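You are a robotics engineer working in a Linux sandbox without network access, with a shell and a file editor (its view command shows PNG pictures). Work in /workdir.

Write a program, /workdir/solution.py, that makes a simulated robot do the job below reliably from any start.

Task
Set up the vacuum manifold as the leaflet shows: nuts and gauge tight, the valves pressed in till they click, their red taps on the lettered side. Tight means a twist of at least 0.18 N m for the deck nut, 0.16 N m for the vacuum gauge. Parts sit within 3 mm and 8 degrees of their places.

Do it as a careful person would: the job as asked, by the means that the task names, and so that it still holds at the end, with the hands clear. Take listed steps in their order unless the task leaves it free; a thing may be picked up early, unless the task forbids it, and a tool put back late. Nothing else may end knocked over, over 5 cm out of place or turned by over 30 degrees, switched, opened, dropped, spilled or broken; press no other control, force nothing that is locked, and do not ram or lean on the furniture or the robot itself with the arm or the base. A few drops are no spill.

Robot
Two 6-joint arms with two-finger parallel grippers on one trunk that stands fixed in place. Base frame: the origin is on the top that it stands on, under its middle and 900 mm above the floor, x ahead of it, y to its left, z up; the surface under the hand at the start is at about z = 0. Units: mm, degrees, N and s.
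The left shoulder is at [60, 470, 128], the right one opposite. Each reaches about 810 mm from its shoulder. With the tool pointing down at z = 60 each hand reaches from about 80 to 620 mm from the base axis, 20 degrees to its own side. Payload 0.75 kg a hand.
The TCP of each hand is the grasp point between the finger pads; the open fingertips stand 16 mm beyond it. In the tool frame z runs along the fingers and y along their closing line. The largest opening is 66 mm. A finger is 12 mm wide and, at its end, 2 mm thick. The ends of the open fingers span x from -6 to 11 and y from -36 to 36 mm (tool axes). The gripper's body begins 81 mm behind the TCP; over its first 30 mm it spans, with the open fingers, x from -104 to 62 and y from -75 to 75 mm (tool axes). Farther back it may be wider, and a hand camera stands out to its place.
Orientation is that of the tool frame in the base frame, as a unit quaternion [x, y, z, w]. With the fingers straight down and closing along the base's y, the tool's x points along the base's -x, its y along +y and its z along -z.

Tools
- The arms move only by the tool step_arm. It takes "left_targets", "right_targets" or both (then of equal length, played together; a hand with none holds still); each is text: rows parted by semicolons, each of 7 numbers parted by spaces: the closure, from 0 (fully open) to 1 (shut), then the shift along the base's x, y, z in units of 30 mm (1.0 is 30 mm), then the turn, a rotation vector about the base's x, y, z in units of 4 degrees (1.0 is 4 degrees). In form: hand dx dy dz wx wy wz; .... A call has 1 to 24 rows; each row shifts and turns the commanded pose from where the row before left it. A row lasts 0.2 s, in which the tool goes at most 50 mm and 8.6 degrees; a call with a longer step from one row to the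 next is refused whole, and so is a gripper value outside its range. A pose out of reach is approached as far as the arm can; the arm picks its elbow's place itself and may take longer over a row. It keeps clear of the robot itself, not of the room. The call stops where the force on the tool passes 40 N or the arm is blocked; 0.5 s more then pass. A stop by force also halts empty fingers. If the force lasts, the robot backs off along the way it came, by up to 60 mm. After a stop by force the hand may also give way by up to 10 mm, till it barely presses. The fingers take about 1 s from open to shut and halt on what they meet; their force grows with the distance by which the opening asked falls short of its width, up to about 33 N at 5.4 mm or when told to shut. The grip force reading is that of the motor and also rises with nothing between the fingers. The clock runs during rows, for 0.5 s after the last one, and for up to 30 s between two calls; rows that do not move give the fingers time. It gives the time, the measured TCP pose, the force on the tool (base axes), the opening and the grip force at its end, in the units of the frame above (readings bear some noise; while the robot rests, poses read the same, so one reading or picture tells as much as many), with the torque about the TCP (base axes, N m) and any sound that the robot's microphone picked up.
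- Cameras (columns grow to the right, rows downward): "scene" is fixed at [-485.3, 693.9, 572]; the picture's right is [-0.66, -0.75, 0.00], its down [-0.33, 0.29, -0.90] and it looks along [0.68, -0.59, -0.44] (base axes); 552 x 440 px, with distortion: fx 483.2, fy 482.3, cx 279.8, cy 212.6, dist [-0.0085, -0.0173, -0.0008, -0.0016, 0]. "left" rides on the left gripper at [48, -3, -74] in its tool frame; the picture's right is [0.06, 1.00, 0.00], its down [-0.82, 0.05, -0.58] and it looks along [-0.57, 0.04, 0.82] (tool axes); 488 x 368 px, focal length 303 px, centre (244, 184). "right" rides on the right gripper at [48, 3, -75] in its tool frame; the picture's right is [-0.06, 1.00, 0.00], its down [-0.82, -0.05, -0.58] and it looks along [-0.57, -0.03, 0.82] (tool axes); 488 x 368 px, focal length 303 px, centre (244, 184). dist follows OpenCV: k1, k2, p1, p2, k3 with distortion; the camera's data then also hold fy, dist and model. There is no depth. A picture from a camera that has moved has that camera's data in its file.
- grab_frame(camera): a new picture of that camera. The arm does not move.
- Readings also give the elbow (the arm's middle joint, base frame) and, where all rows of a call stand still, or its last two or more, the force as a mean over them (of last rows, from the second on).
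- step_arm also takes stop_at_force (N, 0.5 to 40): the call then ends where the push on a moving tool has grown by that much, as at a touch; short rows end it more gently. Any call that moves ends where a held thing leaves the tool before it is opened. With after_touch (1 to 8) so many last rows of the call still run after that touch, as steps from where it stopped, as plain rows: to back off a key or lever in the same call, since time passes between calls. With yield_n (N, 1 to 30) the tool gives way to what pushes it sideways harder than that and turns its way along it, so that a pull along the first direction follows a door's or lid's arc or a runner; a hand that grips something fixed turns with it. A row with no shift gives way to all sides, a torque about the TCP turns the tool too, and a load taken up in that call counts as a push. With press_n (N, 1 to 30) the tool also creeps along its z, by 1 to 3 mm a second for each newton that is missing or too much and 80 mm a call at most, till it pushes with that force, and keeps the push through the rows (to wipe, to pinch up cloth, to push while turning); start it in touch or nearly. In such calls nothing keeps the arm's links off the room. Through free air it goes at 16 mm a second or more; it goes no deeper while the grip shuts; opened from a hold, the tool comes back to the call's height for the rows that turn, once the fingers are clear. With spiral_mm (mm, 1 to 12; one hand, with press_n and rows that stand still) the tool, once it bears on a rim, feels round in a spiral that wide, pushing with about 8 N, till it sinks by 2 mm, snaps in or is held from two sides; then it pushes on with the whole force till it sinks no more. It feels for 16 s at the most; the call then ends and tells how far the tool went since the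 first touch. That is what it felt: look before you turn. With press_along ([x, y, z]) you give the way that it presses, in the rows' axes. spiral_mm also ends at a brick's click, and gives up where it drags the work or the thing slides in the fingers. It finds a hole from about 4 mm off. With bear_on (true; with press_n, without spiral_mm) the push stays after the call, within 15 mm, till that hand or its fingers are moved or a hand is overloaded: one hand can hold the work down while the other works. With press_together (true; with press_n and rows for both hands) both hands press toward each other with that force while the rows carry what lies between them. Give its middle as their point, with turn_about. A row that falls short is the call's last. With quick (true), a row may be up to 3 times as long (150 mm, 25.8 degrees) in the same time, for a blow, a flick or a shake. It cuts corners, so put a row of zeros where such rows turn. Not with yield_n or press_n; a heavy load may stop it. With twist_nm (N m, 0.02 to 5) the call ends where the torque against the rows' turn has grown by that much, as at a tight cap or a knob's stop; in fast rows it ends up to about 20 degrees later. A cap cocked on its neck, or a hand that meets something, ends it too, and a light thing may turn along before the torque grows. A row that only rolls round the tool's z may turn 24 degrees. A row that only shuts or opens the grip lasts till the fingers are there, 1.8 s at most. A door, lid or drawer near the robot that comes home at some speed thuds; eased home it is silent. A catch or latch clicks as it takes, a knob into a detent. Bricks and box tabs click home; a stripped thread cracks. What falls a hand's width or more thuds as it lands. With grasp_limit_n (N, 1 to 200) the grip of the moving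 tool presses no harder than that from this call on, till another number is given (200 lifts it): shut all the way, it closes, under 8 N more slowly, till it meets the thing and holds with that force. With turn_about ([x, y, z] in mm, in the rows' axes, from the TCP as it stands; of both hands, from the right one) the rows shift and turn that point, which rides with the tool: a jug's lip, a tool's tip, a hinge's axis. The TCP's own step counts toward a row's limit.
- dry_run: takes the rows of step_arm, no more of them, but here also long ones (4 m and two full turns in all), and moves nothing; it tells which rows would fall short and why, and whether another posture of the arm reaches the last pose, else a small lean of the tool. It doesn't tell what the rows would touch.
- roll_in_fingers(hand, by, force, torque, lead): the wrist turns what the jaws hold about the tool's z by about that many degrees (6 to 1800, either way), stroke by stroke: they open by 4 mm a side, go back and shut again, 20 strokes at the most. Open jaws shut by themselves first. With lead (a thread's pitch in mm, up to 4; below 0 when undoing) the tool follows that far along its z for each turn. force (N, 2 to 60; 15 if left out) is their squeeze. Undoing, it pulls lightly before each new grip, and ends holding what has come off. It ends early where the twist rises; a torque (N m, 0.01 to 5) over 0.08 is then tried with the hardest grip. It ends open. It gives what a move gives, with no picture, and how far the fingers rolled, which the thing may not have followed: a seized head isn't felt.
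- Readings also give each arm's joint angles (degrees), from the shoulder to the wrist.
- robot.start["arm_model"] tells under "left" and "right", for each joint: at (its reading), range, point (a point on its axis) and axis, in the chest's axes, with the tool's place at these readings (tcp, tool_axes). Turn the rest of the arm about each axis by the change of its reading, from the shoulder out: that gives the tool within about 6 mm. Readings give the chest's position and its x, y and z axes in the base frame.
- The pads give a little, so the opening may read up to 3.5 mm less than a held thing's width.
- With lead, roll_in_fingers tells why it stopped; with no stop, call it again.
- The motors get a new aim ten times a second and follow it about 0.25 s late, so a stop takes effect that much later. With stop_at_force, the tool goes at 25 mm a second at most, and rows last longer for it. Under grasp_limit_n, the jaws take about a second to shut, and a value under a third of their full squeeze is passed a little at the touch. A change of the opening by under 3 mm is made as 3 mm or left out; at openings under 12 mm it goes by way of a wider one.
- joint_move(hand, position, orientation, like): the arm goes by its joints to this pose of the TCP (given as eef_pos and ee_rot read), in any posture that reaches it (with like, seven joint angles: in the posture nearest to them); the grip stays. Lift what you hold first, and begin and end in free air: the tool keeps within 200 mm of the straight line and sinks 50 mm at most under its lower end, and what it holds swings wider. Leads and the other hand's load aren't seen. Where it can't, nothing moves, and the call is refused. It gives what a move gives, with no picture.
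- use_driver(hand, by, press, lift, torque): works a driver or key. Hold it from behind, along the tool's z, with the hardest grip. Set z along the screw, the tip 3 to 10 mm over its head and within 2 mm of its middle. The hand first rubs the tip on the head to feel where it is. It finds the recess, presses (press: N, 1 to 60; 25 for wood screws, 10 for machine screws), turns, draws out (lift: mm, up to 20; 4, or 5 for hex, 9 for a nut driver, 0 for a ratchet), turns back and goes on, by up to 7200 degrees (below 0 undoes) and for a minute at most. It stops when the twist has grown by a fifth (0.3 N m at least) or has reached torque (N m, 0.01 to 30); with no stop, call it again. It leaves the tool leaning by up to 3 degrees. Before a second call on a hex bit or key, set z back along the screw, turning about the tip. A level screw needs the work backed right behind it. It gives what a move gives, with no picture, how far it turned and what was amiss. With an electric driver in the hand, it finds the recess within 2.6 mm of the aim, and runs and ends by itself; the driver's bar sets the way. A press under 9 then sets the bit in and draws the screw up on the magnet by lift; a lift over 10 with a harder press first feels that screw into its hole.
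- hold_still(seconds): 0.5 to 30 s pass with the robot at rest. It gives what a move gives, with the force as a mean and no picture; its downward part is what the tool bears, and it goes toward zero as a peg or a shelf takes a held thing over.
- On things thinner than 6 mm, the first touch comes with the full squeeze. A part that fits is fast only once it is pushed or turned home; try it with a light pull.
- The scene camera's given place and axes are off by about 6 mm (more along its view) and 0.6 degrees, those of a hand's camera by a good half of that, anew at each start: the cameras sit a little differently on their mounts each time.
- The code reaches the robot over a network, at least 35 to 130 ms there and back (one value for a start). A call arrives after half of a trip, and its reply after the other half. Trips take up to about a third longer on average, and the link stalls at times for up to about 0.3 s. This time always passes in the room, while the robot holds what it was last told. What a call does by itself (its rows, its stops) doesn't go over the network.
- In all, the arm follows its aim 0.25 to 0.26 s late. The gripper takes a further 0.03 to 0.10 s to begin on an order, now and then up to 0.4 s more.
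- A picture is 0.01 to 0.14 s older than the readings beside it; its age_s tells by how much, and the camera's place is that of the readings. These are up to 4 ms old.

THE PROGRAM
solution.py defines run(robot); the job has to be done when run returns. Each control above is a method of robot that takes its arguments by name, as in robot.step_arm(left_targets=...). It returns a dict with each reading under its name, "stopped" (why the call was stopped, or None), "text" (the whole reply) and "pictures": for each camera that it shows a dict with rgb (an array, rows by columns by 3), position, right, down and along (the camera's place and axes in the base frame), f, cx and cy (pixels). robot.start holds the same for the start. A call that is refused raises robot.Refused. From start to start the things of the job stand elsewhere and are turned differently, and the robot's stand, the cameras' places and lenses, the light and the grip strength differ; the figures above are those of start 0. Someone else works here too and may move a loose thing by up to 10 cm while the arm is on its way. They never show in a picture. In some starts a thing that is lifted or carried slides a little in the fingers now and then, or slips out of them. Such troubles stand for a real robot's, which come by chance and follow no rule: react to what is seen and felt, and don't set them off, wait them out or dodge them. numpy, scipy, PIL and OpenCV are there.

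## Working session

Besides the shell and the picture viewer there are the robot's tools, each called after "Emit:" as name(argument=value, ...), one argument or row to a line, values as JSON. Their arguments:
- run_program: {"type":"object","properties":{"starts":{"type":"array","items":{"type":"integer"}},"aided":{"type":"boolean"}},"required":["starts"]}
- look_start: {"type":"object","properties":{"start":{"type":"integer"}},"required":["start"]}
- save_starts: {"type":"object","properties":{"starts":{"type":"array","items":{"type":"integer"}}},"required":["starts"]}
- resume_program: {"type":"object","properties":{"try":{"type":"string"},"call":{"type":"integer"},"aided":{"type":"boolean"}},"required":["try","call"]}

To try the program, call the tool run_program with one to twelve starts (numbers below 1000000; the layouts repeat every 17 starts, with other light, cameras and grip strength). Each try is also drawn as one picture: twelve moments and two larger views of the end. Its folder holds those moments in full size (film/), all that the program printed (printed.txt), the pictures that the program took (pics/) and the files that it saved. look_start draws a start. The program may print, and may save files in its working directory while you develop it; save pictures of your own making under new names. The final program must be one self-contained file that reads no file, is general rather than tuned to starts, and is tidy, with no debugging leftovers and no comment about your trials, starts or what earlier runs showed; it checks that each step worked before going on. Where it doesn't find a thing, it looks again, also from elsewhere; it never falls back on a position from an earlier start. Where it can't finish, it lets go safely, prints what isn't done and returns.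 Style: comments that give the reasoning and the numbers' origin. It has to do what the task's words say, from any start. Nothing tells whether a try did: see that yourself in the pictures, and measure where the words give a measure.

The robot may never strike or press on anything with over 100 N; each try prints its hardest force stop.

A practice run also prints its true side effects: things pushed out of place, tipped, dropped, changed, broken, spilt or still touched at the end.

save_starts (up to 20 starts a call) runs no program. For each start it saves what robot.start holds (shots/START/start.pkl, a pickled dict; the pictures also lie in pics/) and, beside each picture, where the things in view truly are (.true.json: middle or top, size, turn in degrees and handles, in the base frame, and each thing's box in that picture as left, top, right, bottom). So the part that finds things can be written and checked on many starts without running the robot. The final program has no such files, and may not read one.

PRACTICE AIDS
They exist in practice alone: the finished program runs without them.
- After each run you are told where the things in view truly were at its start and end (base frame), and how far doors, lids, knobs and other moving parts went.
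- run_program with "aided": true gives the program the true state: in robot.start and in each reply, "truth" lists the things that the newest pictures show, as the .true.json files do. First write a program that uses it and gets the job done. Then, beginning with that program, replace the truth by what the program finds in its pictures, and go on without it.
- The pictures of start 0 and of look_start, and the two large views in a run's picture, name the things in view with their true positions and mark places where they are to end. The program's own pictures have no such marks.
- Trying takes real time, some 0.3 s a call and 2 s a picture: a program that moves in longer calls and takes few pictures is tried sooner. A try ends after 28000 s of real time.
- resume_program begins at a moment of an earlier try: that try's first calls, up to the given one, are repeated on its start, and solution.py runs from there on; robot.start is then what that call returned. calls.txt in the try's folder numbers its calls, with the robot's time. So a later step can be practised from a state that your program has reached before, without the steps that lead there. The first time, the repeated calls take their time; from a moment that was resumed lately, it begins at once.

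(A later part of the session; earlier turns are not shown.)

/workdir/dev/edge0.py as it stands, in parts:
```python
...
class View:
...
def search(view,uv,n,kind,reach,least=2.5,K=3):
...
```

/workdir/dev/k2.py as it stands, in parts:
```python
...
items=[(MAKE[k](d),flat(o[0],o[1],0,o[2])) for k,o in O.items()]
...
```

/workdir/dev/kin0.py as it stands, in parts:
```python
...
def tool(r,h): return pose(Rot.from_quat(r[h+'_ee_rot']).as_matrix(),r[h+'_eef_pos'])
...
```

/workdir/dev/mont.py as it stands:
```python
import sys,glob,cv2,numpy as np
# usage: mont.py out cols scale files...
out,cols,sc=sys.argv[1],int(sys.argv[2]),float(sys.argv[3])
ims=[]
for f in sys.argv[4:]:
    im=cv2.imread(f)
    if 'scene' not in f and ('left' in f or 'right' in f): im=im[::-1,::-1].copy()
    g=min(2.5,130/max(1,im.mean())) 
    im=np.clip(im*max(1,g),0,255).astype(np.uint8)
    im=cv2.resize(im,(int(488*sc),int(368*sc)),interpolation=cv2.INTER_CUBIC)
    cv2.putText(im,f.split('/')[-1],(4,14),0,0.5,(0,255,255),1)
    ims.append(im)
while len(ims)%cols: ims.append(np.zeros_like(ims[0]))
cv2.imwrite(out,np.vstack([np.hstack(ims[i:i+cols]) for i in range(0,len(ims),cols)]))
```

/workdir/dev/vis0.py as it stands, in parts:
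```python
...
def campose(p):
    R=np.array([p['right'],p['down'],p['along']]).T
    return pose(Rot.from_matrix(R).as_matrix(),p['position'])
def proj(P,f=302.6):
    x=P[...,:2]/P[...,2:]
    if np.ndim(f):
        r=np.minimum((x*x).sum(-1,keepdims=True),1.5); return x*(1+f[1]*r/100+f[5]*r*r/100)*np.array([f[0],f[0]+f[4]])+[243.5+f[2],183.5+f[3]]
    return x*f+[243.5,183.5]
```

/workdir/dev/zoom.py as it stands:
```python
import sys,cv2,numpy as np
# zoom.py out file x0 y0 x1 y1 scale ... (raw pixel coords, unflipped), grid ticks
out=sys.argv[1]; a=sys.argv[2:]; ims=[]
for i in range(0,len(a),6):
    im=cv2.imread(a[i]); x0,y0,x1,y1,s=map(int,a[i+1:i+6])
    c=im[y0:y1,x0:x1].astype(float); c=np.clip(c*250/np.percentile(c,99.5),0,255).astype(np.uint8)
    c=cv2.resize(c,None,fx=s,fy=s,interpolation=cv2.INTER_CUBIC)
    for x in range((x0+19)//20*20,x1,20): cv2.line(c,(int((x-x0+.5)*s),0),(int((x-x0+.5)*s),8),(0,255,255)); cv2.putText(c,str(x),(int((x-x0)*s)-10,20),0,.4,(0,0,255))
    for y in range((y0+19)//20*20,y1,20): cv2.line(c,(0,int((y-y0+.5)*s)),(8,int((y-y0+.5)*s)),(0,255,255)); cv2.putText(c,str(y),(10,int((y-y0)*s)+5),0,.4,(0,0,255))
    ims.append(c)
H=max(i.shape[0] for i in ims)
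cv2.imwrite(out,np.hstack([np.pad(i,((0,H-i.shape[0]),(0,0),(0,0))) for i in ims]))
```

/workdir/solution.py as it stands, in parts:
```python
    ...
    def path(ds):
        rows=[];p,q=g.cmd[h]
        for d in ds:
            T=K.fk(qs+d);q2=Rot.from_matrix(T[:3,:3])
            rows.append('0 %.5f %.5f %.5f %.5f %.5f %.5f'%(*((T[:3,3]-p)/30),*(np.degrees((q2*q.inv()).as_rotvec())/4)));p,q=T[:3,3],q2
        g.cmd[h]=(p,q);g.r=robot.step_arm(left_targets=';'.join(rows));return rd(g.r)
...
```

```bash
cd /workdir && python -c "
import pickle
s=pickle.load(open('shots/0/start.pkl','rb'))
for k,v in s.items():
    if k=='pictures':
        for c,p in v.items(): print(c,{a:(b if a!='rgb' else b.shape) for a,b in p.items()})
    else: print(k,v)
"; cat dev/k2.py dev/k4.py
```

```text
stopped None
text time: 0.0
left_eef_pos: [325.6, 140.4, 226.8]
left_ee_rot: [0.001, 1.0, 0.004, -0.003]
left_wrist_force: [-0.6, 0.4, 0.2]
left_wrist_torque: [0.01, -0.02, -0.01]
left_gripper_width: 66.0
left_gripper_force: 0.1
left_joint angles: [51.1, 13.1, 0.0, 73.1, 0.0, 94.4, 51.0]
left_elbow: [138.9, 372.1, 407.0]
right_eef_pos: [343.0, -87.8, 225.1]
right_ee_rot: [-0.001, 1.0, -0.006, -0.004]
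right_wrist_force: [-0.8, -0.1, -0.8]
right_wrist_torque: [0.03, 0.0, -0.02]
right_gripper_width: 66.0
right_gripper_force: 0.0
right_joint angles: [53.5, 25.5, 0.0, 54.6, 0.0, 100.8, 53.4]
right_elbow: [169.2, -323.1, 372.8]
chest position: [-0.0, -0.0, 127.9]
chest axes: [[1.0, 0.0004, 0.0], [-0.0004, 1.0, 0.0], [0.0, 0.0, 1.0]]
time 0.0
left_eef_pos [325.6, 140.4, 226.8]
left_ee_rot [0.001, 1.0, 0.004, -0.003]
left_wrist_force [-0.6, 0.4, 0.2]
left_wrist_torque [0.01, -0.02, -0.01]
left_gripper_width 66.0
left_gripper_force 0.1
left_joint angles [51.1, 13.1, 0.0, 73.1, 0.0, 94.4, 51.0]
left_elbow [138.9, 372.1, 407.0]
right_eef_pos [343.0, -87.8, 225.1]
right_ee_rot [-0.001, 1.0, -0.006, -0.004]
right_wrist_force [-0.8, -0.1, -0.8]
right_wrist_torque [0.03, 0.0, -0.02]
right_gripper_width 66.0
right_gripper_force 0.0
right_joint angles [53.5, 25.5, 0.0, 54.6, 0.0, 100.8, 53.4]
right_elbow [169.2, -323.1, 372.8]
chest position [-0.0, -0.0, 127.9]
chest axes [[1.0, 0.0004, 0.0], [-0.0004, 1.0, 0.0], [0.0, 0.0, 1.0]]
scene {'position': array([-485.3,  693.9,  572. ]), 'right': array([-0.6579, -0.7531,  0.    ]), 'down': array([-0.3339,  0.2917, -0.8963]), 'along': array([ 0.6751, -0.5897, -0.4434]), 'f': 483.2, 'cx': 279.8, 'cy': 212.6, 'fy': 482.3, 'dist': array([-0.0085, -0.0173, -0.0008, -0.0016,  0.    ]), 'model': 'radial', 'age_s': 0.063, 'rgb': (440, 552, 3)}
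right {'position': array([295.5, -84.3, 300.3]), 'right': array([ 0.0601,  0.9981, -0.0118]), 'down': array([ 0.8213, -0.0428,  0.569 ]), 'along': array([ 0.5674, -0.044 , -0.8222]), 'f': 302.6, 'cx': 244.0, 'cy': 184.0, 'age_s': 0.054, 'rgb': (368, 488, 3)}
left {'position': array([277.5, 136.8, 300.6]), 'right': array([-0.0568,  0.9983,  0.01  ]), 'down': array([0.8205, 0.041 , 0.5701]), 'along': array([ 0.5687,  0.0406, -0.8215]), 'f': 302.6, 'cx': 244.0, 'cy': 184.0, 'age_s': 0.052, 'rgb': (368, 488, 3)}
arm_model {'left': {'at': [51.15, 13.14, 0.0, 73.12, 0.01, 94.42, 51.02], 'range': [[-175.0, 175.0], [-104.0, 70.0], [0.0, 0.0], [2.0, 178.0], [-175.0, 175.0], [-105.0, 126.0], [-175.0, 175.0]], 'point': [[60.0, 470.0, -48.0], [60.0, 470.0, 0.0], [60.0, 470.0, 0.0], [139.2, 371.7, 278.6], [264.4, 216.3, 291.7], [327.0, 138.6, 298.2], [326.2, 139.5, 193.5]], 'axis': [[0.0, 0.0, -1.0], [0.7788, 0.6273, 0.0], [0.0, 0.0, 0.0], [0.7788, 0.6273, 0.0], [-0.626, 0.7771, -0.0652], [0.7788, 0.6273, -0.0002], [0.0076, -0.0091, 0.9999]], 'slides': [False, False, False, False, False, False, False], 'tcp': [325.5, 140.4, 98.5], 'tool_axes': [[-1.0, 0.0015, 0.0068], [0.0016, 1.0, 0.0091], [-0.0068, 0.0091, -0.9999]]}, 'right': {'at': [53.48, 25.5, 0.0, 54.59, 0.02, 100.77, 53.39], 'range': [[-175.0, 175.0], [-104.0, 70.0], [0.0, 0.0], [2.0, 178.0], [-175.0, 175.0], [-105.0, 126.0], [-175.0, 175.0]], 'point': [[60.0, -470.0, -48.0], [60.0, -470.0, 0.0], [60.0, -470.0, 0.0], [168.9, -323.0, 245.2], [286.1, -164.7, 279.6], [344.7, -85.5, 296.8], [343.8, -86.8, 192.1]], 'axis': [[0.0, 0.0, 1.0], [-0.8036, 0.5951, 0.0], [0.0, 0.0, 0.0], [-0.8036, 0.5951, 0.0], [0.5863, 0.7916, 0.1721], [-0.8037, 0.5951, 0.0003], [-0.0092, -0.012, -0.9999]], 'slides': [False, False, False, False, False,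 False, False], 'tcp': [343.0, -87.9, 97.1], 'tool_axes': [[-1.0, -0.0008, 0.0084], [-0.0009, 0.9999, -0.012], [-0.0084, -0.012, -0.9999]]}}
import sys; sys.path.insert(0,'dev')
from kin0 import *
d,O,C=pickle.load(open('dev/ba2.pkl','rb'))
items=[(MAKE[k](d),flat(o[0],o[1],0,o[2])) for k,o in O.items()]
L4=pickle.load(open('runs/004_start0/log.pkl','rb'));L5=pickle.load(open('runs/005_start0/log.pkl','rb'));st=L4[0][3]
import glob
files=[f.split('/')[-1][:-4] for f in sorted(glob.glob('runs/004_start0/pics/*t.png')) if '000_' not in f]
K={h:Kin(st['arm_model'][h]) for h in('left','right')}
X={h:inv(tool(st,h))@campose(st['pictures'][h]) for h in K}
data={h:[] for h in K}
for n,(k,h,r,s) in zip(files,[x for x in L4 if x[0]=='shot']):
    if n in C: data[h].append((K[h].ik(campose(s['pictures'][h])@inv(X[h]),np.array(r[h+'_joint angles'])[JJ]),C[n]))
def model(h,q,x): return K[h].fk(q+x[:6]+x[12:18]*K[h].grav(q))@X[h]@exp(x[6:12]*[1,1,1,.01745,.01745,.01745])
def calib(h):
    def res(x): return np.r_[np.concatenate([log(inv(model(h,q,x))@c)*[1,1,1,150,150,150] for q,c in data[h]]),x/np.r_[[2]*6,3,3,3,.4,.4,.4,[.5]*6]]
    s=least_squares(res,np.zeros(18),loss='soft_l1');print(h,s.x,np.std(s.fun[:-18].reshape(-1,6),0));return s.x
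x={h:calib(h) for h in K};out=[]
prev=None
for i,(k,h,r,s) in enumerate(L5):
    if k=='go': cmd=r;continue
    if k!='shot': continue
    q=K[h].ik(campose(s['pictures'][h])@inv(X[h]),np.array(r[h+'_joint angles'])[JJ])
    v=View(s['pictures'][h]['rgb']);c,H,fr,n=fitcam(v,model(h,q,x[h]),items)
    qc=K[h].ik(pose(Rot.from_quat(cmd[1]).as_matrix(),cmd[0]),q)
    out.append((h,q,qc,c,H,fr,n,r))
    if h=='right' and fr>.6: data[h].append((q,c));x[h]=calib(h) if len(data[h])%6==0 else x[h]
pickle.dump((out,X,x),open('dev/k2.pkl','wb'))
import sys; sys.path.insert(0,'dev')
from kin0 import *
out,X,x=pickle.load(open('dev/k2.pkl','rb'));st=pickle.load(open('shots/0/start.pkl','rb'));K={h:Kin(st['arm_model'][h]) for h in('left','right')}
for hh in K:
    D=[o for o in out[61:] if o[0]==hh]
    prev=None
    for h,q,qc,c,H,fr,n,r in D:
        if prev is not None and hh=='left': print('dq',(q-prev).round(0),'c-q',qc-q,'g',K[h].grav(q),round(fr,2),n)
        prev=q
    dq=np.vstack([np.zeros(6),np.diff([o[1] for o in D],axis=0)])
    def run(use,verbose=False):
        def res(x):
            x=x*use;R=[]
            for (h,q,qc,c,H,fr,n,r),d in zip(D[1:],dq[1:]):
                if fr<.6: continue
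                g=K[h].grav(q);qr=np.radians(q)
                T=exp(x[24:30]*[1,1,1,.01745,.01745,.01745])@K[h].fk(q+x[:6]+x[12:18]*g+x[18:24]*np.tanh(d/2)+x[30:36]*np.tanh(g/.05)+x[36:42]*(q-K[h].q0)/100)@X[h]@exp(x[6:12]*[1,1,1,.01745,.01745,.01745])
                e=log(inv(c)@T);Cv=np.linalg.inv(H+1e-6*np.eye(6))+np.diag([.3**2]*3+[.002**2]*3)
                R.append(np.linalg.cholesky(np.linalg.inv(Cv)).T@e if not verbose else np.r_[(T@[-0,0,100,1]-c@[0,0,100,1])[:3],np.degrees(c[:3,:3]@e[3:])])
            return np.array(R) if verbose else np.r_[np.concatenate(R),x/np.r_[[2]*6,3,3,3,.4,.4,.4,[1]*6,[1]*6,3,3,3,.5,.5,.5,[1]*6,[2]*6]]
        s=least_squares(res,np.zeros(42),loss='soft_l1');verbose=True;e=res(s.x)
        print(hh,round(s.cost),len(e),'rms',e.std(0));print('   ',[(n,s.x[i*6:i*6+6].round(2).tolist()) for i,n in enumerate(['off','eye','flex','back','base','gsign','gain']) if use[i*6]])
        return e
    for u in([1,1,0,0,0,0,0],[1,1,1,0,0,0,0],[1,1,1,1,0,0,0],[1,1,1,0,0,1,0],[1,1,1,0,1,0,0],[1,1,1,0,0,0,1],[1,1,1,1,1,1,1]): e=run(np.repeat(u,6))
```

```bash
cd /workdir && P=runs/004_start0/pics; python dev/mont.py dev/m.png 3 1.2 $P/003_left.png $P/008_left.png $P/013_left.png $P/021_left.png $P/026_left.png $P/031_left.png $P/036_left.png $P/046_right.png $P/053_right.png $P/058_right.png $P/063_right.png $P/069_right.png
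```

```text
(no output)
```

View /workdir/dev/m.png

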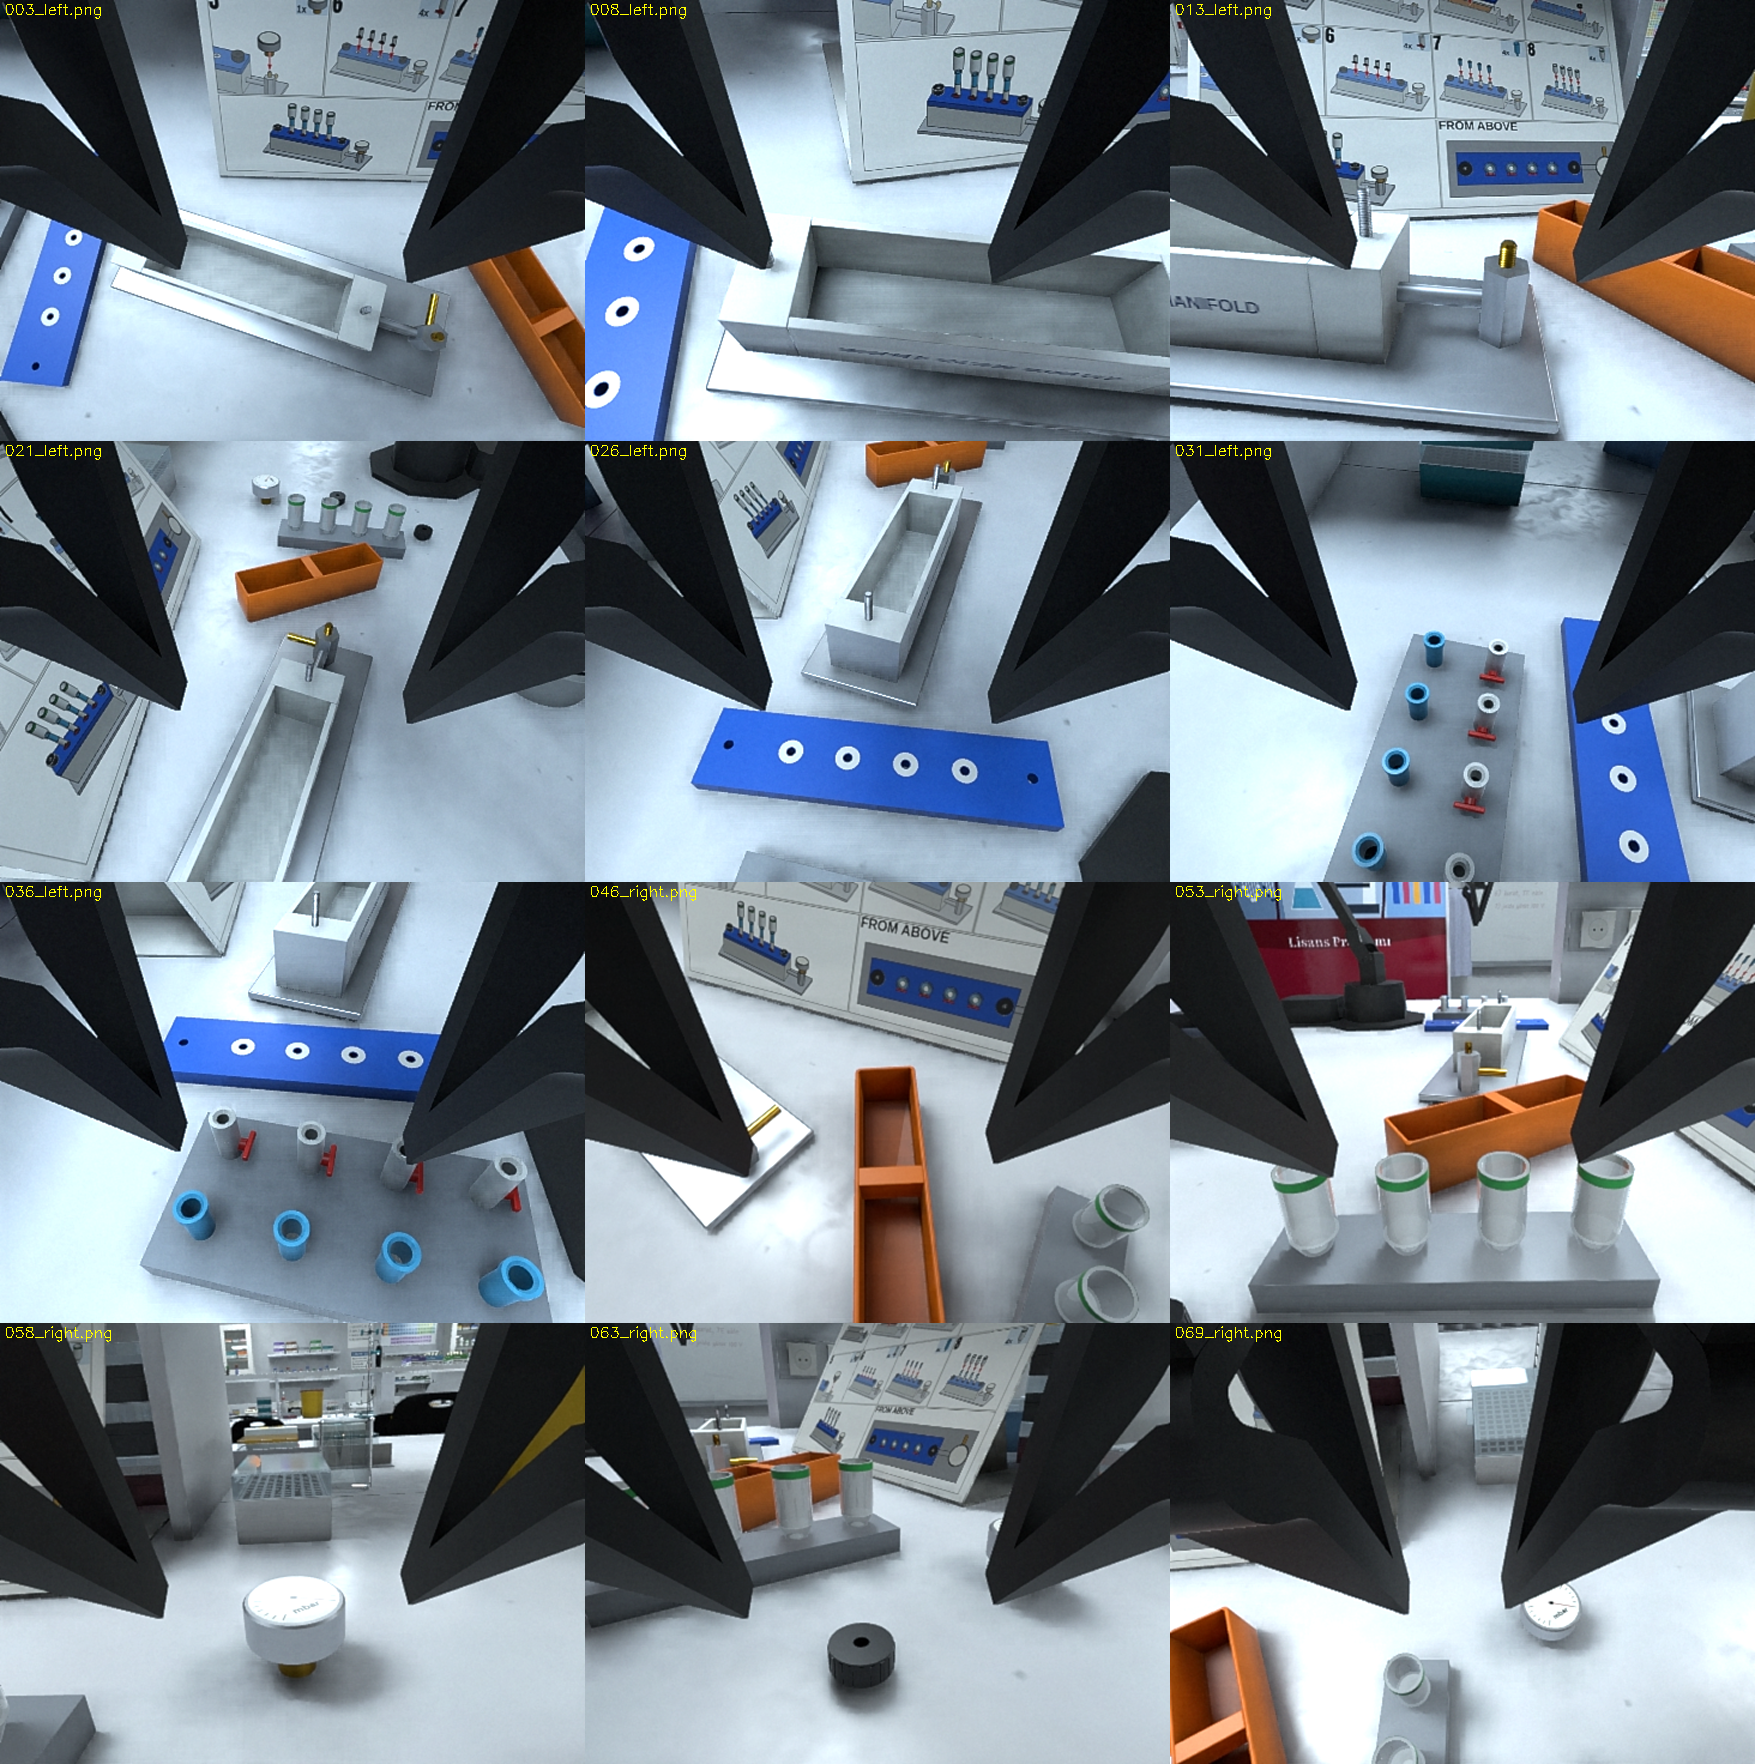

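```bash
cd /workdir && P=runs/004_start0/pics; python dev/zoom.py dev/m0.png $P/069_right.png 0 80 488 368 2 $P/073_right.png 0 80 488 368 2;python dev/zoom.py dev/m1.png $P/067_right.png 0 80 488 368 2 $P/063_right.png 0 80 488 368 2; python - <<'E'
import cv2,numpy as np,pickle,sys
sys.path.insert(0,'dev')
from kin0 import *
a=np.vstack([cv2.imread('dev/m0.png'),cv2.imread('dev/m1.png')]);a=(255*(a/255.)**.55).astype(np.uint8);cv2.imwrite('dev/m.png',a)
for s in range(0,17,2):
    st=pickle.load(open(f'shots/{s}/start.pkl','rb'))
    for h in('left','right'):
        p=st['pictures'][h];X=inv(tool(st,h))@campose(p);print(s,h,p['f'],p['cx'],p['cy'],X[:3,3],Rot.from_matrix(X[:3,:3]).as_rotvec(degrees=True),st[h+'_gripper_width'],st['arm_model'][h]['point'][1],st['chest position'])
L=pickle.load(open('runs/004_start0/log.pkl','rb'))
print([x[2]['right_gripper_width'] for x in L if x[0]=='shot'][-6:])
E
```

```text
0 left 302.6 244.0 184.0 [ 48.54  -3.11 -73.54] [-28.12 -26.37  83.71] 66.0 [60.0, 470.0, 0.0] [-0.0, -0.0, 127.9]
0 right 302.6 244.0 184.0 [ 48.09   2.7  -74.85] [-26.87 -28.54  90.35] 66.0 [60.0, -470.0, 0.0] [-0.0, -0.0, 127.9]
2 left 302.6 244.0 184.0 [ 48.14  -3.05 -74.15] [-28.08 -26.31  83.46] 66.0 [60.0, 470.0, 0.0] [0.2, -0.0, 128.0]
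2 right 302.6 244.0 184.0 [ 48.3    2.7  -74.94] [-26.82 -28.53  90.09] 66.0 [60.0, -470.0, 0.0] [0.2, -0.0, 128.0]
4 left 302.6 244.0 184.0 [ 47.8   -2.41 -74.13] [-28.09 -26.42  83.68] 66.1 [60.0, 470.0, 0.0] [-0.0, 0.2, 128.1]
4 right 302.6 244.0 184.0 [ 48.29   3.3  -74.64] [-27.   -28.64  90.19] 66.1 [60.0, -470.0, 0.0] [-0.0, 0.2, 128.1]
6 left 302.6 244.0 184.0 [ 48.05  -3.51 -74.24] [-28.2  -26.35  83.6 ] 66.0 [60.0, 470.0, 0.0] [0.1, 0.0, 128.1]
6 right 302.6 244.0 184.0 [ 47.69   2.25 -74.75] [-26.91 -28.48  90.18] 66.0 [60.0, -470.0, 0.0] [0.1, 0.0, 128.1]
8 left 302.6 244.0 184.0 [ 48.84  -3.01 -73.43] [-28.08 -26.63  83.53] 65.9 [60.0, 470.0, 0.0] [0.1, 0.2, 128.1]
8 right 302.6 244.0 184.0 [ 48.29   2.45 -74.53] [-26.9  -28.78  90.1 ] 65.9 [60.0, -470.0, 0.0] [0.1, 0.2, 128.1]
10 left 302.6 244.0 184.0 [ 48.4   -2.46 -73.84] [-28.13 -26.31  83.78] 65.9 [60.0, 470.0, 0.0] [-0.1, 0.0, 128.0]
10 right 302.6 244.0 184.0 [ 48.64   3.24 -74.73] [-26.92 -28.5   90.3 ] 65.9 [60.0, -470.0, 0.0] [-0.1, 0.0, 128.0]
12 left 302.6 244.0 184.0 [ 48.09  -3.1  -74.16] [-27.95 -26.42  83.63] 66.0 [60.0, 470.0, 0.0] [-0.1, -0.1, 128.0]
12 right 302.6 244.0 184.0 [ 47.75   2.5  -74.94] [-26.8  -28.59  90.25] 66.0 [60.0, -470.0, 0.0] [-0.1, -0.1, 128.0]
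14 left 302.6 244.0 184.0 [ 48.49  -2.66 -73.84] [-28.21 -26.52  83.46] 66.0 [60.0, 470.0, 0.0] [-0.1, -0.1, 128.2]
14 right 302.6 244.0 184.0 [ 48.34   2.8  -74.74] [-26.98 -28.67  90.1 ] 66.0 [60.0, -470.0, 0.0] [-0.1, -0.1, 128.2]
16 left 302.6 244.0 184.0 [ 47.99  -2.66 -74.05] [-28.03 -26.4   83.69] 65.9 [60.0, 470.0, 0.0] [-0.2, 0.0, 128.0]
16 right 302.6 244.0 184.0 [ 47.99   3.25 -74.84] [-26.72 -28.51  90.24] 65.9 [60.0, -470.0, 0.0] [-0.2, 0.0, 128.0]
[66.0, 44.0, 26.0, 12.0, 0.0, 0.0]
```

View /workdir/dev/m.png

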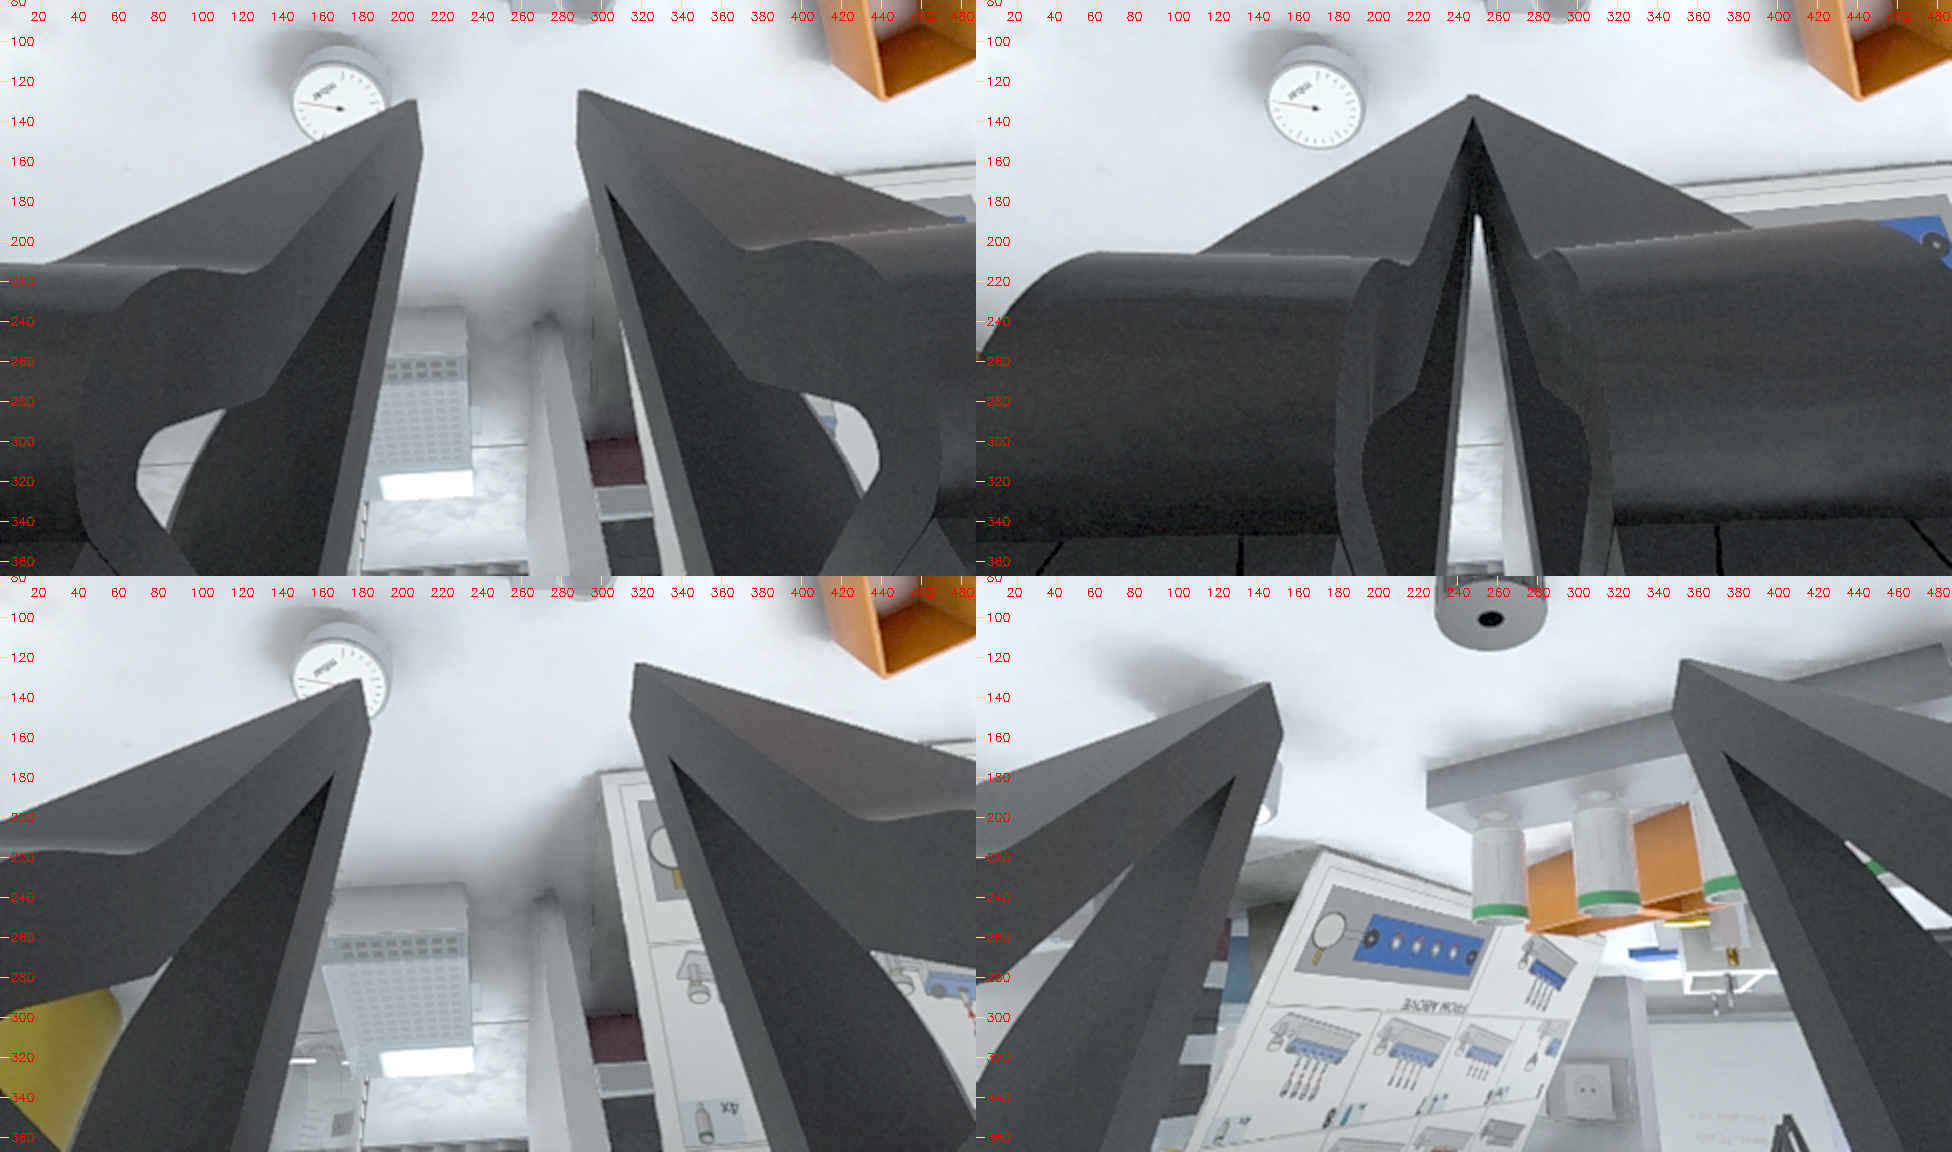

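```bash
cd /workdir && cat > dev/fing.py <<'E'
import sys; sys.path.insert(0,'dev')
from kin0 import *
from scipy.sparse import lil_matrix
pics=[];X0={'left':[],'right':[]};cams=[]
for s in range(17):
    st=pickle.load(open(f'shots/{s}/start.pkl','rb'))
    for h in('left','right'):
        p=st['pictures'][h];X0[h].append(log(inv(tool(st,h))@campose(p)));pics.append((len(cams),View(p['rgb']),66.));cams.append(h)
X={h:exp(np.mean(X0[h],0)) for h in X0};print({h:(X[h][:3,3],Rot.from_matrix(X[h][:3,:3]).as_rotvec(degrees=True)) for h in X})
L=pickle.load(open('runs/004_start0/log.pkl','rb'))
for x in [x for x in L if x[0]=='shot' and x[1]=='right'][-6:]: pics.append((1,View(x[3]['pictures']['right']['rgb']),x[2]['right_gripper_width']))
names='xa ya za xb yb zb xc yc xd yd t'.split();g0=np.array([6,0,16,-6,0,16,-22,2,17,28,1.5])
def lines(g,w):
    xa,ya,za,xb,yb,zb,xc,yc,xd,yd,t=g;P=[];T=[]
    A,B,C,D,A2=map(np.array,([xa,ya,za],[xb,yb,zb],[xc,yc,-45],[xd,yd,-20],[xa,ya+t,za]))
    for sg in(-1,1):
        for a,b,n,fl in((B,A,12,1),(C,B,30,1),(A2,D,30,1)):
            t_=np.linspace(.08,.92,n) if n==12 else np.linspace(.03,.97,n)
            P.append(((a+t_[:,None]*(b-a))+[0,w/2,0])*[1,sg,1]);T.append(np.tile((b-a)*[1,sg,1]*sg,(n,1)))
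    return np.vstack(P),np.vstack(T)
def pr(g,e,h,w):
    P,T=lines(g,w);Ci=inv(X[h]@exp(e*[1,1,1,.01745,.01745,.01745]));uv=proj(app(Ci,P));t=proj(app(Ci,P+1e-3*T))-uv;t/=np.linalg.norm(t,axis=1)[:,None]
    return uv,np.c_[-t[:,1],t[:,0]]
x=np.r_[g0,np.zeros(6*len(cams))];ng=len(g0)
for reach in(30,20,12,6,3,2,2):
    M=[]
    for c,v,w in pics:
        uv,n=pr(x[:ng],x[ng+6*c:ng+6*c+6],cams[c],w);ok=(uv>3).all(1)&(uv<(484,364)).all(1)
        off,st=search(v,uv,n,np.full(len(uv),DARK),reach,least=15,K=1);ok&=st[:,0]>0
        M.append((ok,n[ok],(uv*n).sum(1)[ok]+off[ok,0]))
    def res(x):
        R=[(pr(x[:ng],x[ng+6*c:ng+6*c+6],cams[c],w)[0][ok]*n).sum(1)-m for (c,v,w),(ok,n,m) in zip(pics,M)]
        return np.r_[np.concatenate(R)/(reach*.15),(x[ng:].reshape(-1,6)/[2,2,2,.25,.25,.25]).ravel()*.7,(x[:ng]-g0)/10]
    S=lil_matrix((len(res(x)),len(x)));i=0
    for (c,v,w),(ok,n,m) in zip(pics,M): S[i:i+len(m),:ng]=1;S[i:i+len(m),ng+6*c:ng+6*c+6]=1;i+=len(m)
    for k in range(len(x)-ng): S[i+k,ng+k]=1
    for k in range(ng): S[i+len(x)-ng+k,k]=1
    s=least_squares(res,x,jac_sparsity=S,loss='soft_l1',max_nfev=40,x_scale='jac');x=s.x
    print(reach,i,np.median(np.abs(s.fun[:i]))*reach*.15,dict(zip(names,x[:ng].round(2).tolist())))
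E=x[ng:].reshape(-1,6);print(E[:8]);print(E.mean(0),E.std(0));print([int(m[0].sum()) for m in M])
pickle.dump((x,X),open('dev/fing.pkl','wb'))
E
python dev/fing.py
```

```text
{'left': (array([ 47.99,  -2.96, -73.8 ]), array([-28.12, -26.41,  83.63])), 'right': (array([ 47.94,   2.78, -74.66]), array([-26.87, -28.57,  90.21]))}
30 1770 3.625644717454605 {'xa': -8.99, 'ya': 8.92, 'za': 54.41, 'xb': -17.4, 'yb': -0.38, 'zb': 32.79, 'xc': -13.95, 'yc': -3.05, 'xd': 6.77, 'yd': 127.41, 't': 11.83}
20 1395 3.76312997601579 {'xa': 5.55, 'ya': -18.61, 'za': -19.49, 'xb': -23.27, 'yb': 1.16, 'zb': 39.5, 'xc': -13.33, 'yc': -4.92, 'xd': 15.77, 'yd': 97.48, 't': 152.21}
12 956 2.4072596184316524 {'xa': -3.41, 'ya': -6.57, 'za': 14.54, 'xb': -22.63, 'yb': 0.77, 'zb': 37.57, 'xc': -15.91, 'yc': -4.76, 'xd': 17.0, 'yd': 28.0, 't': 1.5}
6 913 0.665405156088525 {'xa': -8.77, 'ya': -3.23, 'za': 26.07, 'xb': -21.83, 'yb': 0.7, 'zb': 39.82, 'xc': -15.47, 'yc': -5.04, 'xd': 18.61, 'yd': 71.07, 't': -44.43}
3 798 0.2953090849926241 {'xa': -10.17, 'ya': -2.27, 'za': 28.55, 'xb': -21.77, 'yb': 0.74, 'zb': 39.13, 'xc': -15.76, 'yc': -4.98, 'xd': 17.16, 'yd': 54.58, 't': -39.81}
2 774 0.21289183563224867 {'xa': -10.6, 'ya': -1.98, 'za': 31.14, 'xb': -21.12, 'yb': 0.73, 'zb': 39.53, 'xc': -15.38, 'yc': -5.07, 'xd': 17.15, 'yd': 67.84, 't': -37.71}
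2 769 0.19892458504313026 {'xa': -11.04, 'ya': -1.96, 'za': 31.91, 'xb': -21.06, 'yb': 0.69, 'zb': 38.72, 'xc': -15.38, 'yc': -5.07, 'xd': 17.0, 'yd': 72.74, 't': -38.26}
[[ 14.29   2.28   1.64  -1.32  -9.53  -0.45]
 [ -1.31 -12.19  19.88  -5.05   0.22   0.37]
 [ -0.12   4.26   0.26   2.16  -0.24  -0.19]
 [  0.96  -1.32  -4.33   2.03  -0.84  -3.43]
 [ -0.51   3.31   0.11   0.01  -0.17  -1.12]
 [ -8.38  -0.26  -0.29  -0.06  -0.19  -0.04]
 [  0.37   3.07   1.01  -0.6    0.1   -0.11]
 [ -2.39  -2.01  -1.96   0.06  -0.02   0.03]]
[ 0.44 -0.27  0.67  0.16 -0.3   0.39] [5.64 5.27 7.33 2.19 3.12 2.17]
[44, 28, 12, 59, 13, 4, 10, 5, 10, 23, 9, 9, 22, 9, 37, 24, 43, 37, 15, 12, 7, 6, 49, 12, 47, 15, 10, 9, 12, 48, 39, 7, 14, 16, 0, 7, 0, 1, 2, 43]
```

```bash
cd /workdir && sed -i 's/return uv,np.c_\[-t\[:,1\],t\[:,0\]\]/return uv,np.c_[t[:,1],-t[:,0]]/; s/-22,2,17,28,1.5/-14,1,14,24,1.5/' dev/fing.py && python dev/fing.py
```

```text
{'left': (array([ 47.99,  -2.96, -73.8 ]), array([-28.12, -26.41,  83.63])), 'right': (array([ 47.94,   2.78, -74.66]), array([-26.87, -28.57,  90.21]))}
30 5250 0.7532219276174886 {'xa': 8.0, 'ya': -2.61, 'za': 12.45, 'xb': -3.55, 'yb': 0.19, 'zb': 17.81, 'xc': -20.84, 'yc': 4.03, 'xd': 14.75, 'yd': 20.98, 't': 10.31}
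20 5236 0.38689711735258925 {'xa': 7.8, 'ya': -0.63, 'za': 17.98, 'xb': -1.96, 'yb': -0.36, 'zb': 17.99, 'xc': -22.57, 'yc': 4.95, 'xd': 16.0, 'yd': 17.73, 't': 2.52}
12 5288 0.25885441881800375 {'xa': 7.77, 'ya': 0.18, 'za': 18.09, 'xb': -1.88, 'yb': -0.25, 'zb': 16.64, 'xc': -22.25, 'yc': 4.94, 'xd': 16.04, 'yd': 16.29, 't': -0.04}
6 5291 0.15148819847988196 {'xa': 7.72, 'ya': 0.14, 'za': 17.82, 'xb': -2.01, 'yb': -0.19, 'zb': 16.75, 'xc': -22.47, 'yc': 5.05, 'xd': 15.86, 'yd': 16.09, 't': 0.34}
3 5130 0.09799550688794768 {'xa': 7.56, 'ya': 0.1, 'za': 17.7, 'xb': -2.14, 'yb': -0.1, 'zb': 17.02, 'xc': -22.63, 'yc': 5.13, 'xd': 15.93, 'yd': 15.65, 't': 1.17}
2 5031 0.08405469663091482 {'xa': 7.51, 'ya': 0.08, 'za': 17.7, 'xb': -2.21, 'yb': -0.04, 'zb': 17.27, 'xc': -23.18, 'yc': 5.41, 'xd': 15.92, 'yd': 15.69, 't': 1.49}
2 5014 0.08298797721680984 {'xa': 7.57, 'ya': 0.13, 'za': 17.9, 'xb': -2.09, 'yb': -0.11, 'zb': 17.16, 'xc': -24.67, 'yc': 6.16, 'xd': 15.87, 'yd': 16.01, 't': 1.18}
[[ -0.31  -2.92  -7.48   0.17   0.33  -0.09]
 [ -0.92  -1.37   1.09   0.2   -0.41  -0.12]
 [-10.91   0.61   0.13   0.48   6.02  -3.33]
 [  3.51  -1.62  -3.1   -0.39  -0.23  -0.15]
 [ -0.65  -0.79  -0.19  -0.44   0.28  -0.26]
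 [  7.58   4.02  -1.12   0.42  -5.48   3.24]
 [ -0.12   1.25  -0.21  -0.08   0.62  -0.34]
 [  3.02  -1.58  -2.77  -0.09  -0.2    0.29]]
[-0.8   0.64 -0.84  0.22  0.09 -0.26] [4.16 4.21 4.17 1.5  2.11 1.48]
[134, 131, 108, 141, 126, 118, 134, 140, 129, 131, 130, 135, 139, 109, 126, 115, 139, 115, 133, 137, 100, 120, 103, 99, 117, 130, 131, 132, 132, 141, 132, 134, 131, 140, 132, 102, 139, 135, 123, 71]
```

```bash
cd /workdir && python - <<'E'
s=open('dev/fing.py').read()
s=s.replace("g0=np.array([6,0,16,-6,0,16,-14,1,14,24,1.5])","g0=np.array([7.5,0,17,-2.2,0,17,-22,5,16,16,1.2])")
s=s.replace("loss='soft_l1',","loss=lambda z:loss(z,i),").replace("(30,20,12,6,3,2,2)","(24,12,6,3,2,2)")
s=s.replace("x=np.r_[g0,","def loss(z,i):\n    r=np.array([np.log1p(z),1/(1+z),-1/(1+z)**2*0]);r[0,i:]=z[i:];r[1,i:]=1;return r\nx=np.r_[g0,").replace("/(reach*.15)","/(reach*.25)").replace("*reach*.15","*reach*.25")
s+='''
ims=[]
for c,v,w in pics[:6]+pics[-6:]:
    uv,n=pr(x[:ng],x[ng+6*c:ng+6*c+6],cams[c],w);im=np.clip(v.im*1.3,0,255).astype(np.uint8)[:,:,::-1].copy()
    for p in uv: cv2.circle(im,tuple((p*16).astype(int).tolist()),14,(0,255,0),-1,cv2.LINE_AA,4)
    ims.append(im[80:])
cv2.imwrite('dev/m.png',np.vstack([np.hstack(ims[i:i+3]) for i in range(0,12,3)]))
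'''
open('dev/fing.py','w').write(s)
E
python dev/fing.py
```

```text
{'left': (array([ 47.99,  -2.96, -73.8 ]), array([-28.12, -26.41,  83.63])), 'right': (array([ 47.94,   2.78, -74.66]), array([-26.87, -28.57,  90.21]))}
24 5353 0.4156025550096558 {'xa': 8.29, 'ya': -1.39, 'za': 13.79, 'xb': -2.44, 'yb': -0.25, 'zb': 16.72, 'xc': -23.13, 'yc': 5.07, 'xd': 14.92, 'yd': 18.06, 't': 3.74}
12 5246 0.18532763087949888 {'xa': 7.8, 'ya': -0.11, 'za': 17.09, 'xb': -2.41, 'yb': -0.23, 'zb': 16.87, 'xc': -22.86, 'yc': 4.98, 'xd': 15.21, 'yd': 16.41, 't': 0.07}
6 5207 0.103586263428042 {'xa': 7.59, 'ya': 0.0, 'za': 17.35, 'xb': -2.61, 'yb': -0.1, 'zb': 17.15, 'xc': -22.94, 'yc': 5.04, 'xd': 15.16, 'yd': 16.5, 't': 0.16}
3 5150 0.07367878610902778 {'xa': 7.45, 'ya': 0.12, 'za': 17.67, 'xb': -2.53, 'yb': -0.14, 'zb': 17.04, 'xc': -25.1, 'yc': 6.13, 'xd': 14.97, 'yd': 17.12, 't': 0.17}
2 5046 0.06731220451821684 {'xa': 7.31, 'ya': 0.11, 'za': 17.57, 'xb': -2.56, 'yb': -0.12, 'zb': 17.04, 'xc': -25.4, 'yc': 6.28, 'xd': 14.84, 'yd': 17.49, 't': 0.71}
2 5027 0.06454398547560913 {'xa': 7.28, 'ya': 0.1, 'za': 17.53, 'xb': -2.56, 'yb': -0.11, 'zb': 17.03, 'xc': -25.39, 'yc': 6.28, 'xd': 14.83, 'yd': 17.47, 't': 0.91}
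[[-0.28 -2.47 -7.34  0.16  0.3  -0.06]
 [-1.01 -0.85  1.2   0.22 -0.34 -0.13]
 [ 0.41 -2.97  2.33  0.14  0.43  0.21]
 [ 3.49 -1.03 -3.01 -0.34 -0.21 -0.18]
 [-0.62 -0.1  -0.08 -0.33  0.24 -0.23]
 [-2.26  0.74  1.71  0.15 -0.6   0.17]
 [-0.12  1.98 -0.13  0.05  0.6  -0.32]
 [ 3.02 -0.96 -2.67 -0.02 -0.18  0.26]]
[-0.37 -0.02 -0.02 -0.01 -0.09 -0.01] [1.82 1.96 3.63 0.21 0.39 0.23]
[133, 129, 123, 141, 123, 113, 134, 140, 125, 129, 130, 133, 138, 123, 126, 130, 136, 114, 132, 141, 105, 117, 104, 111, 119, 126, 130, 130, 129, 139, 129, 132, 130, 141, 131, 104, 139, 134, 123, 61]
```

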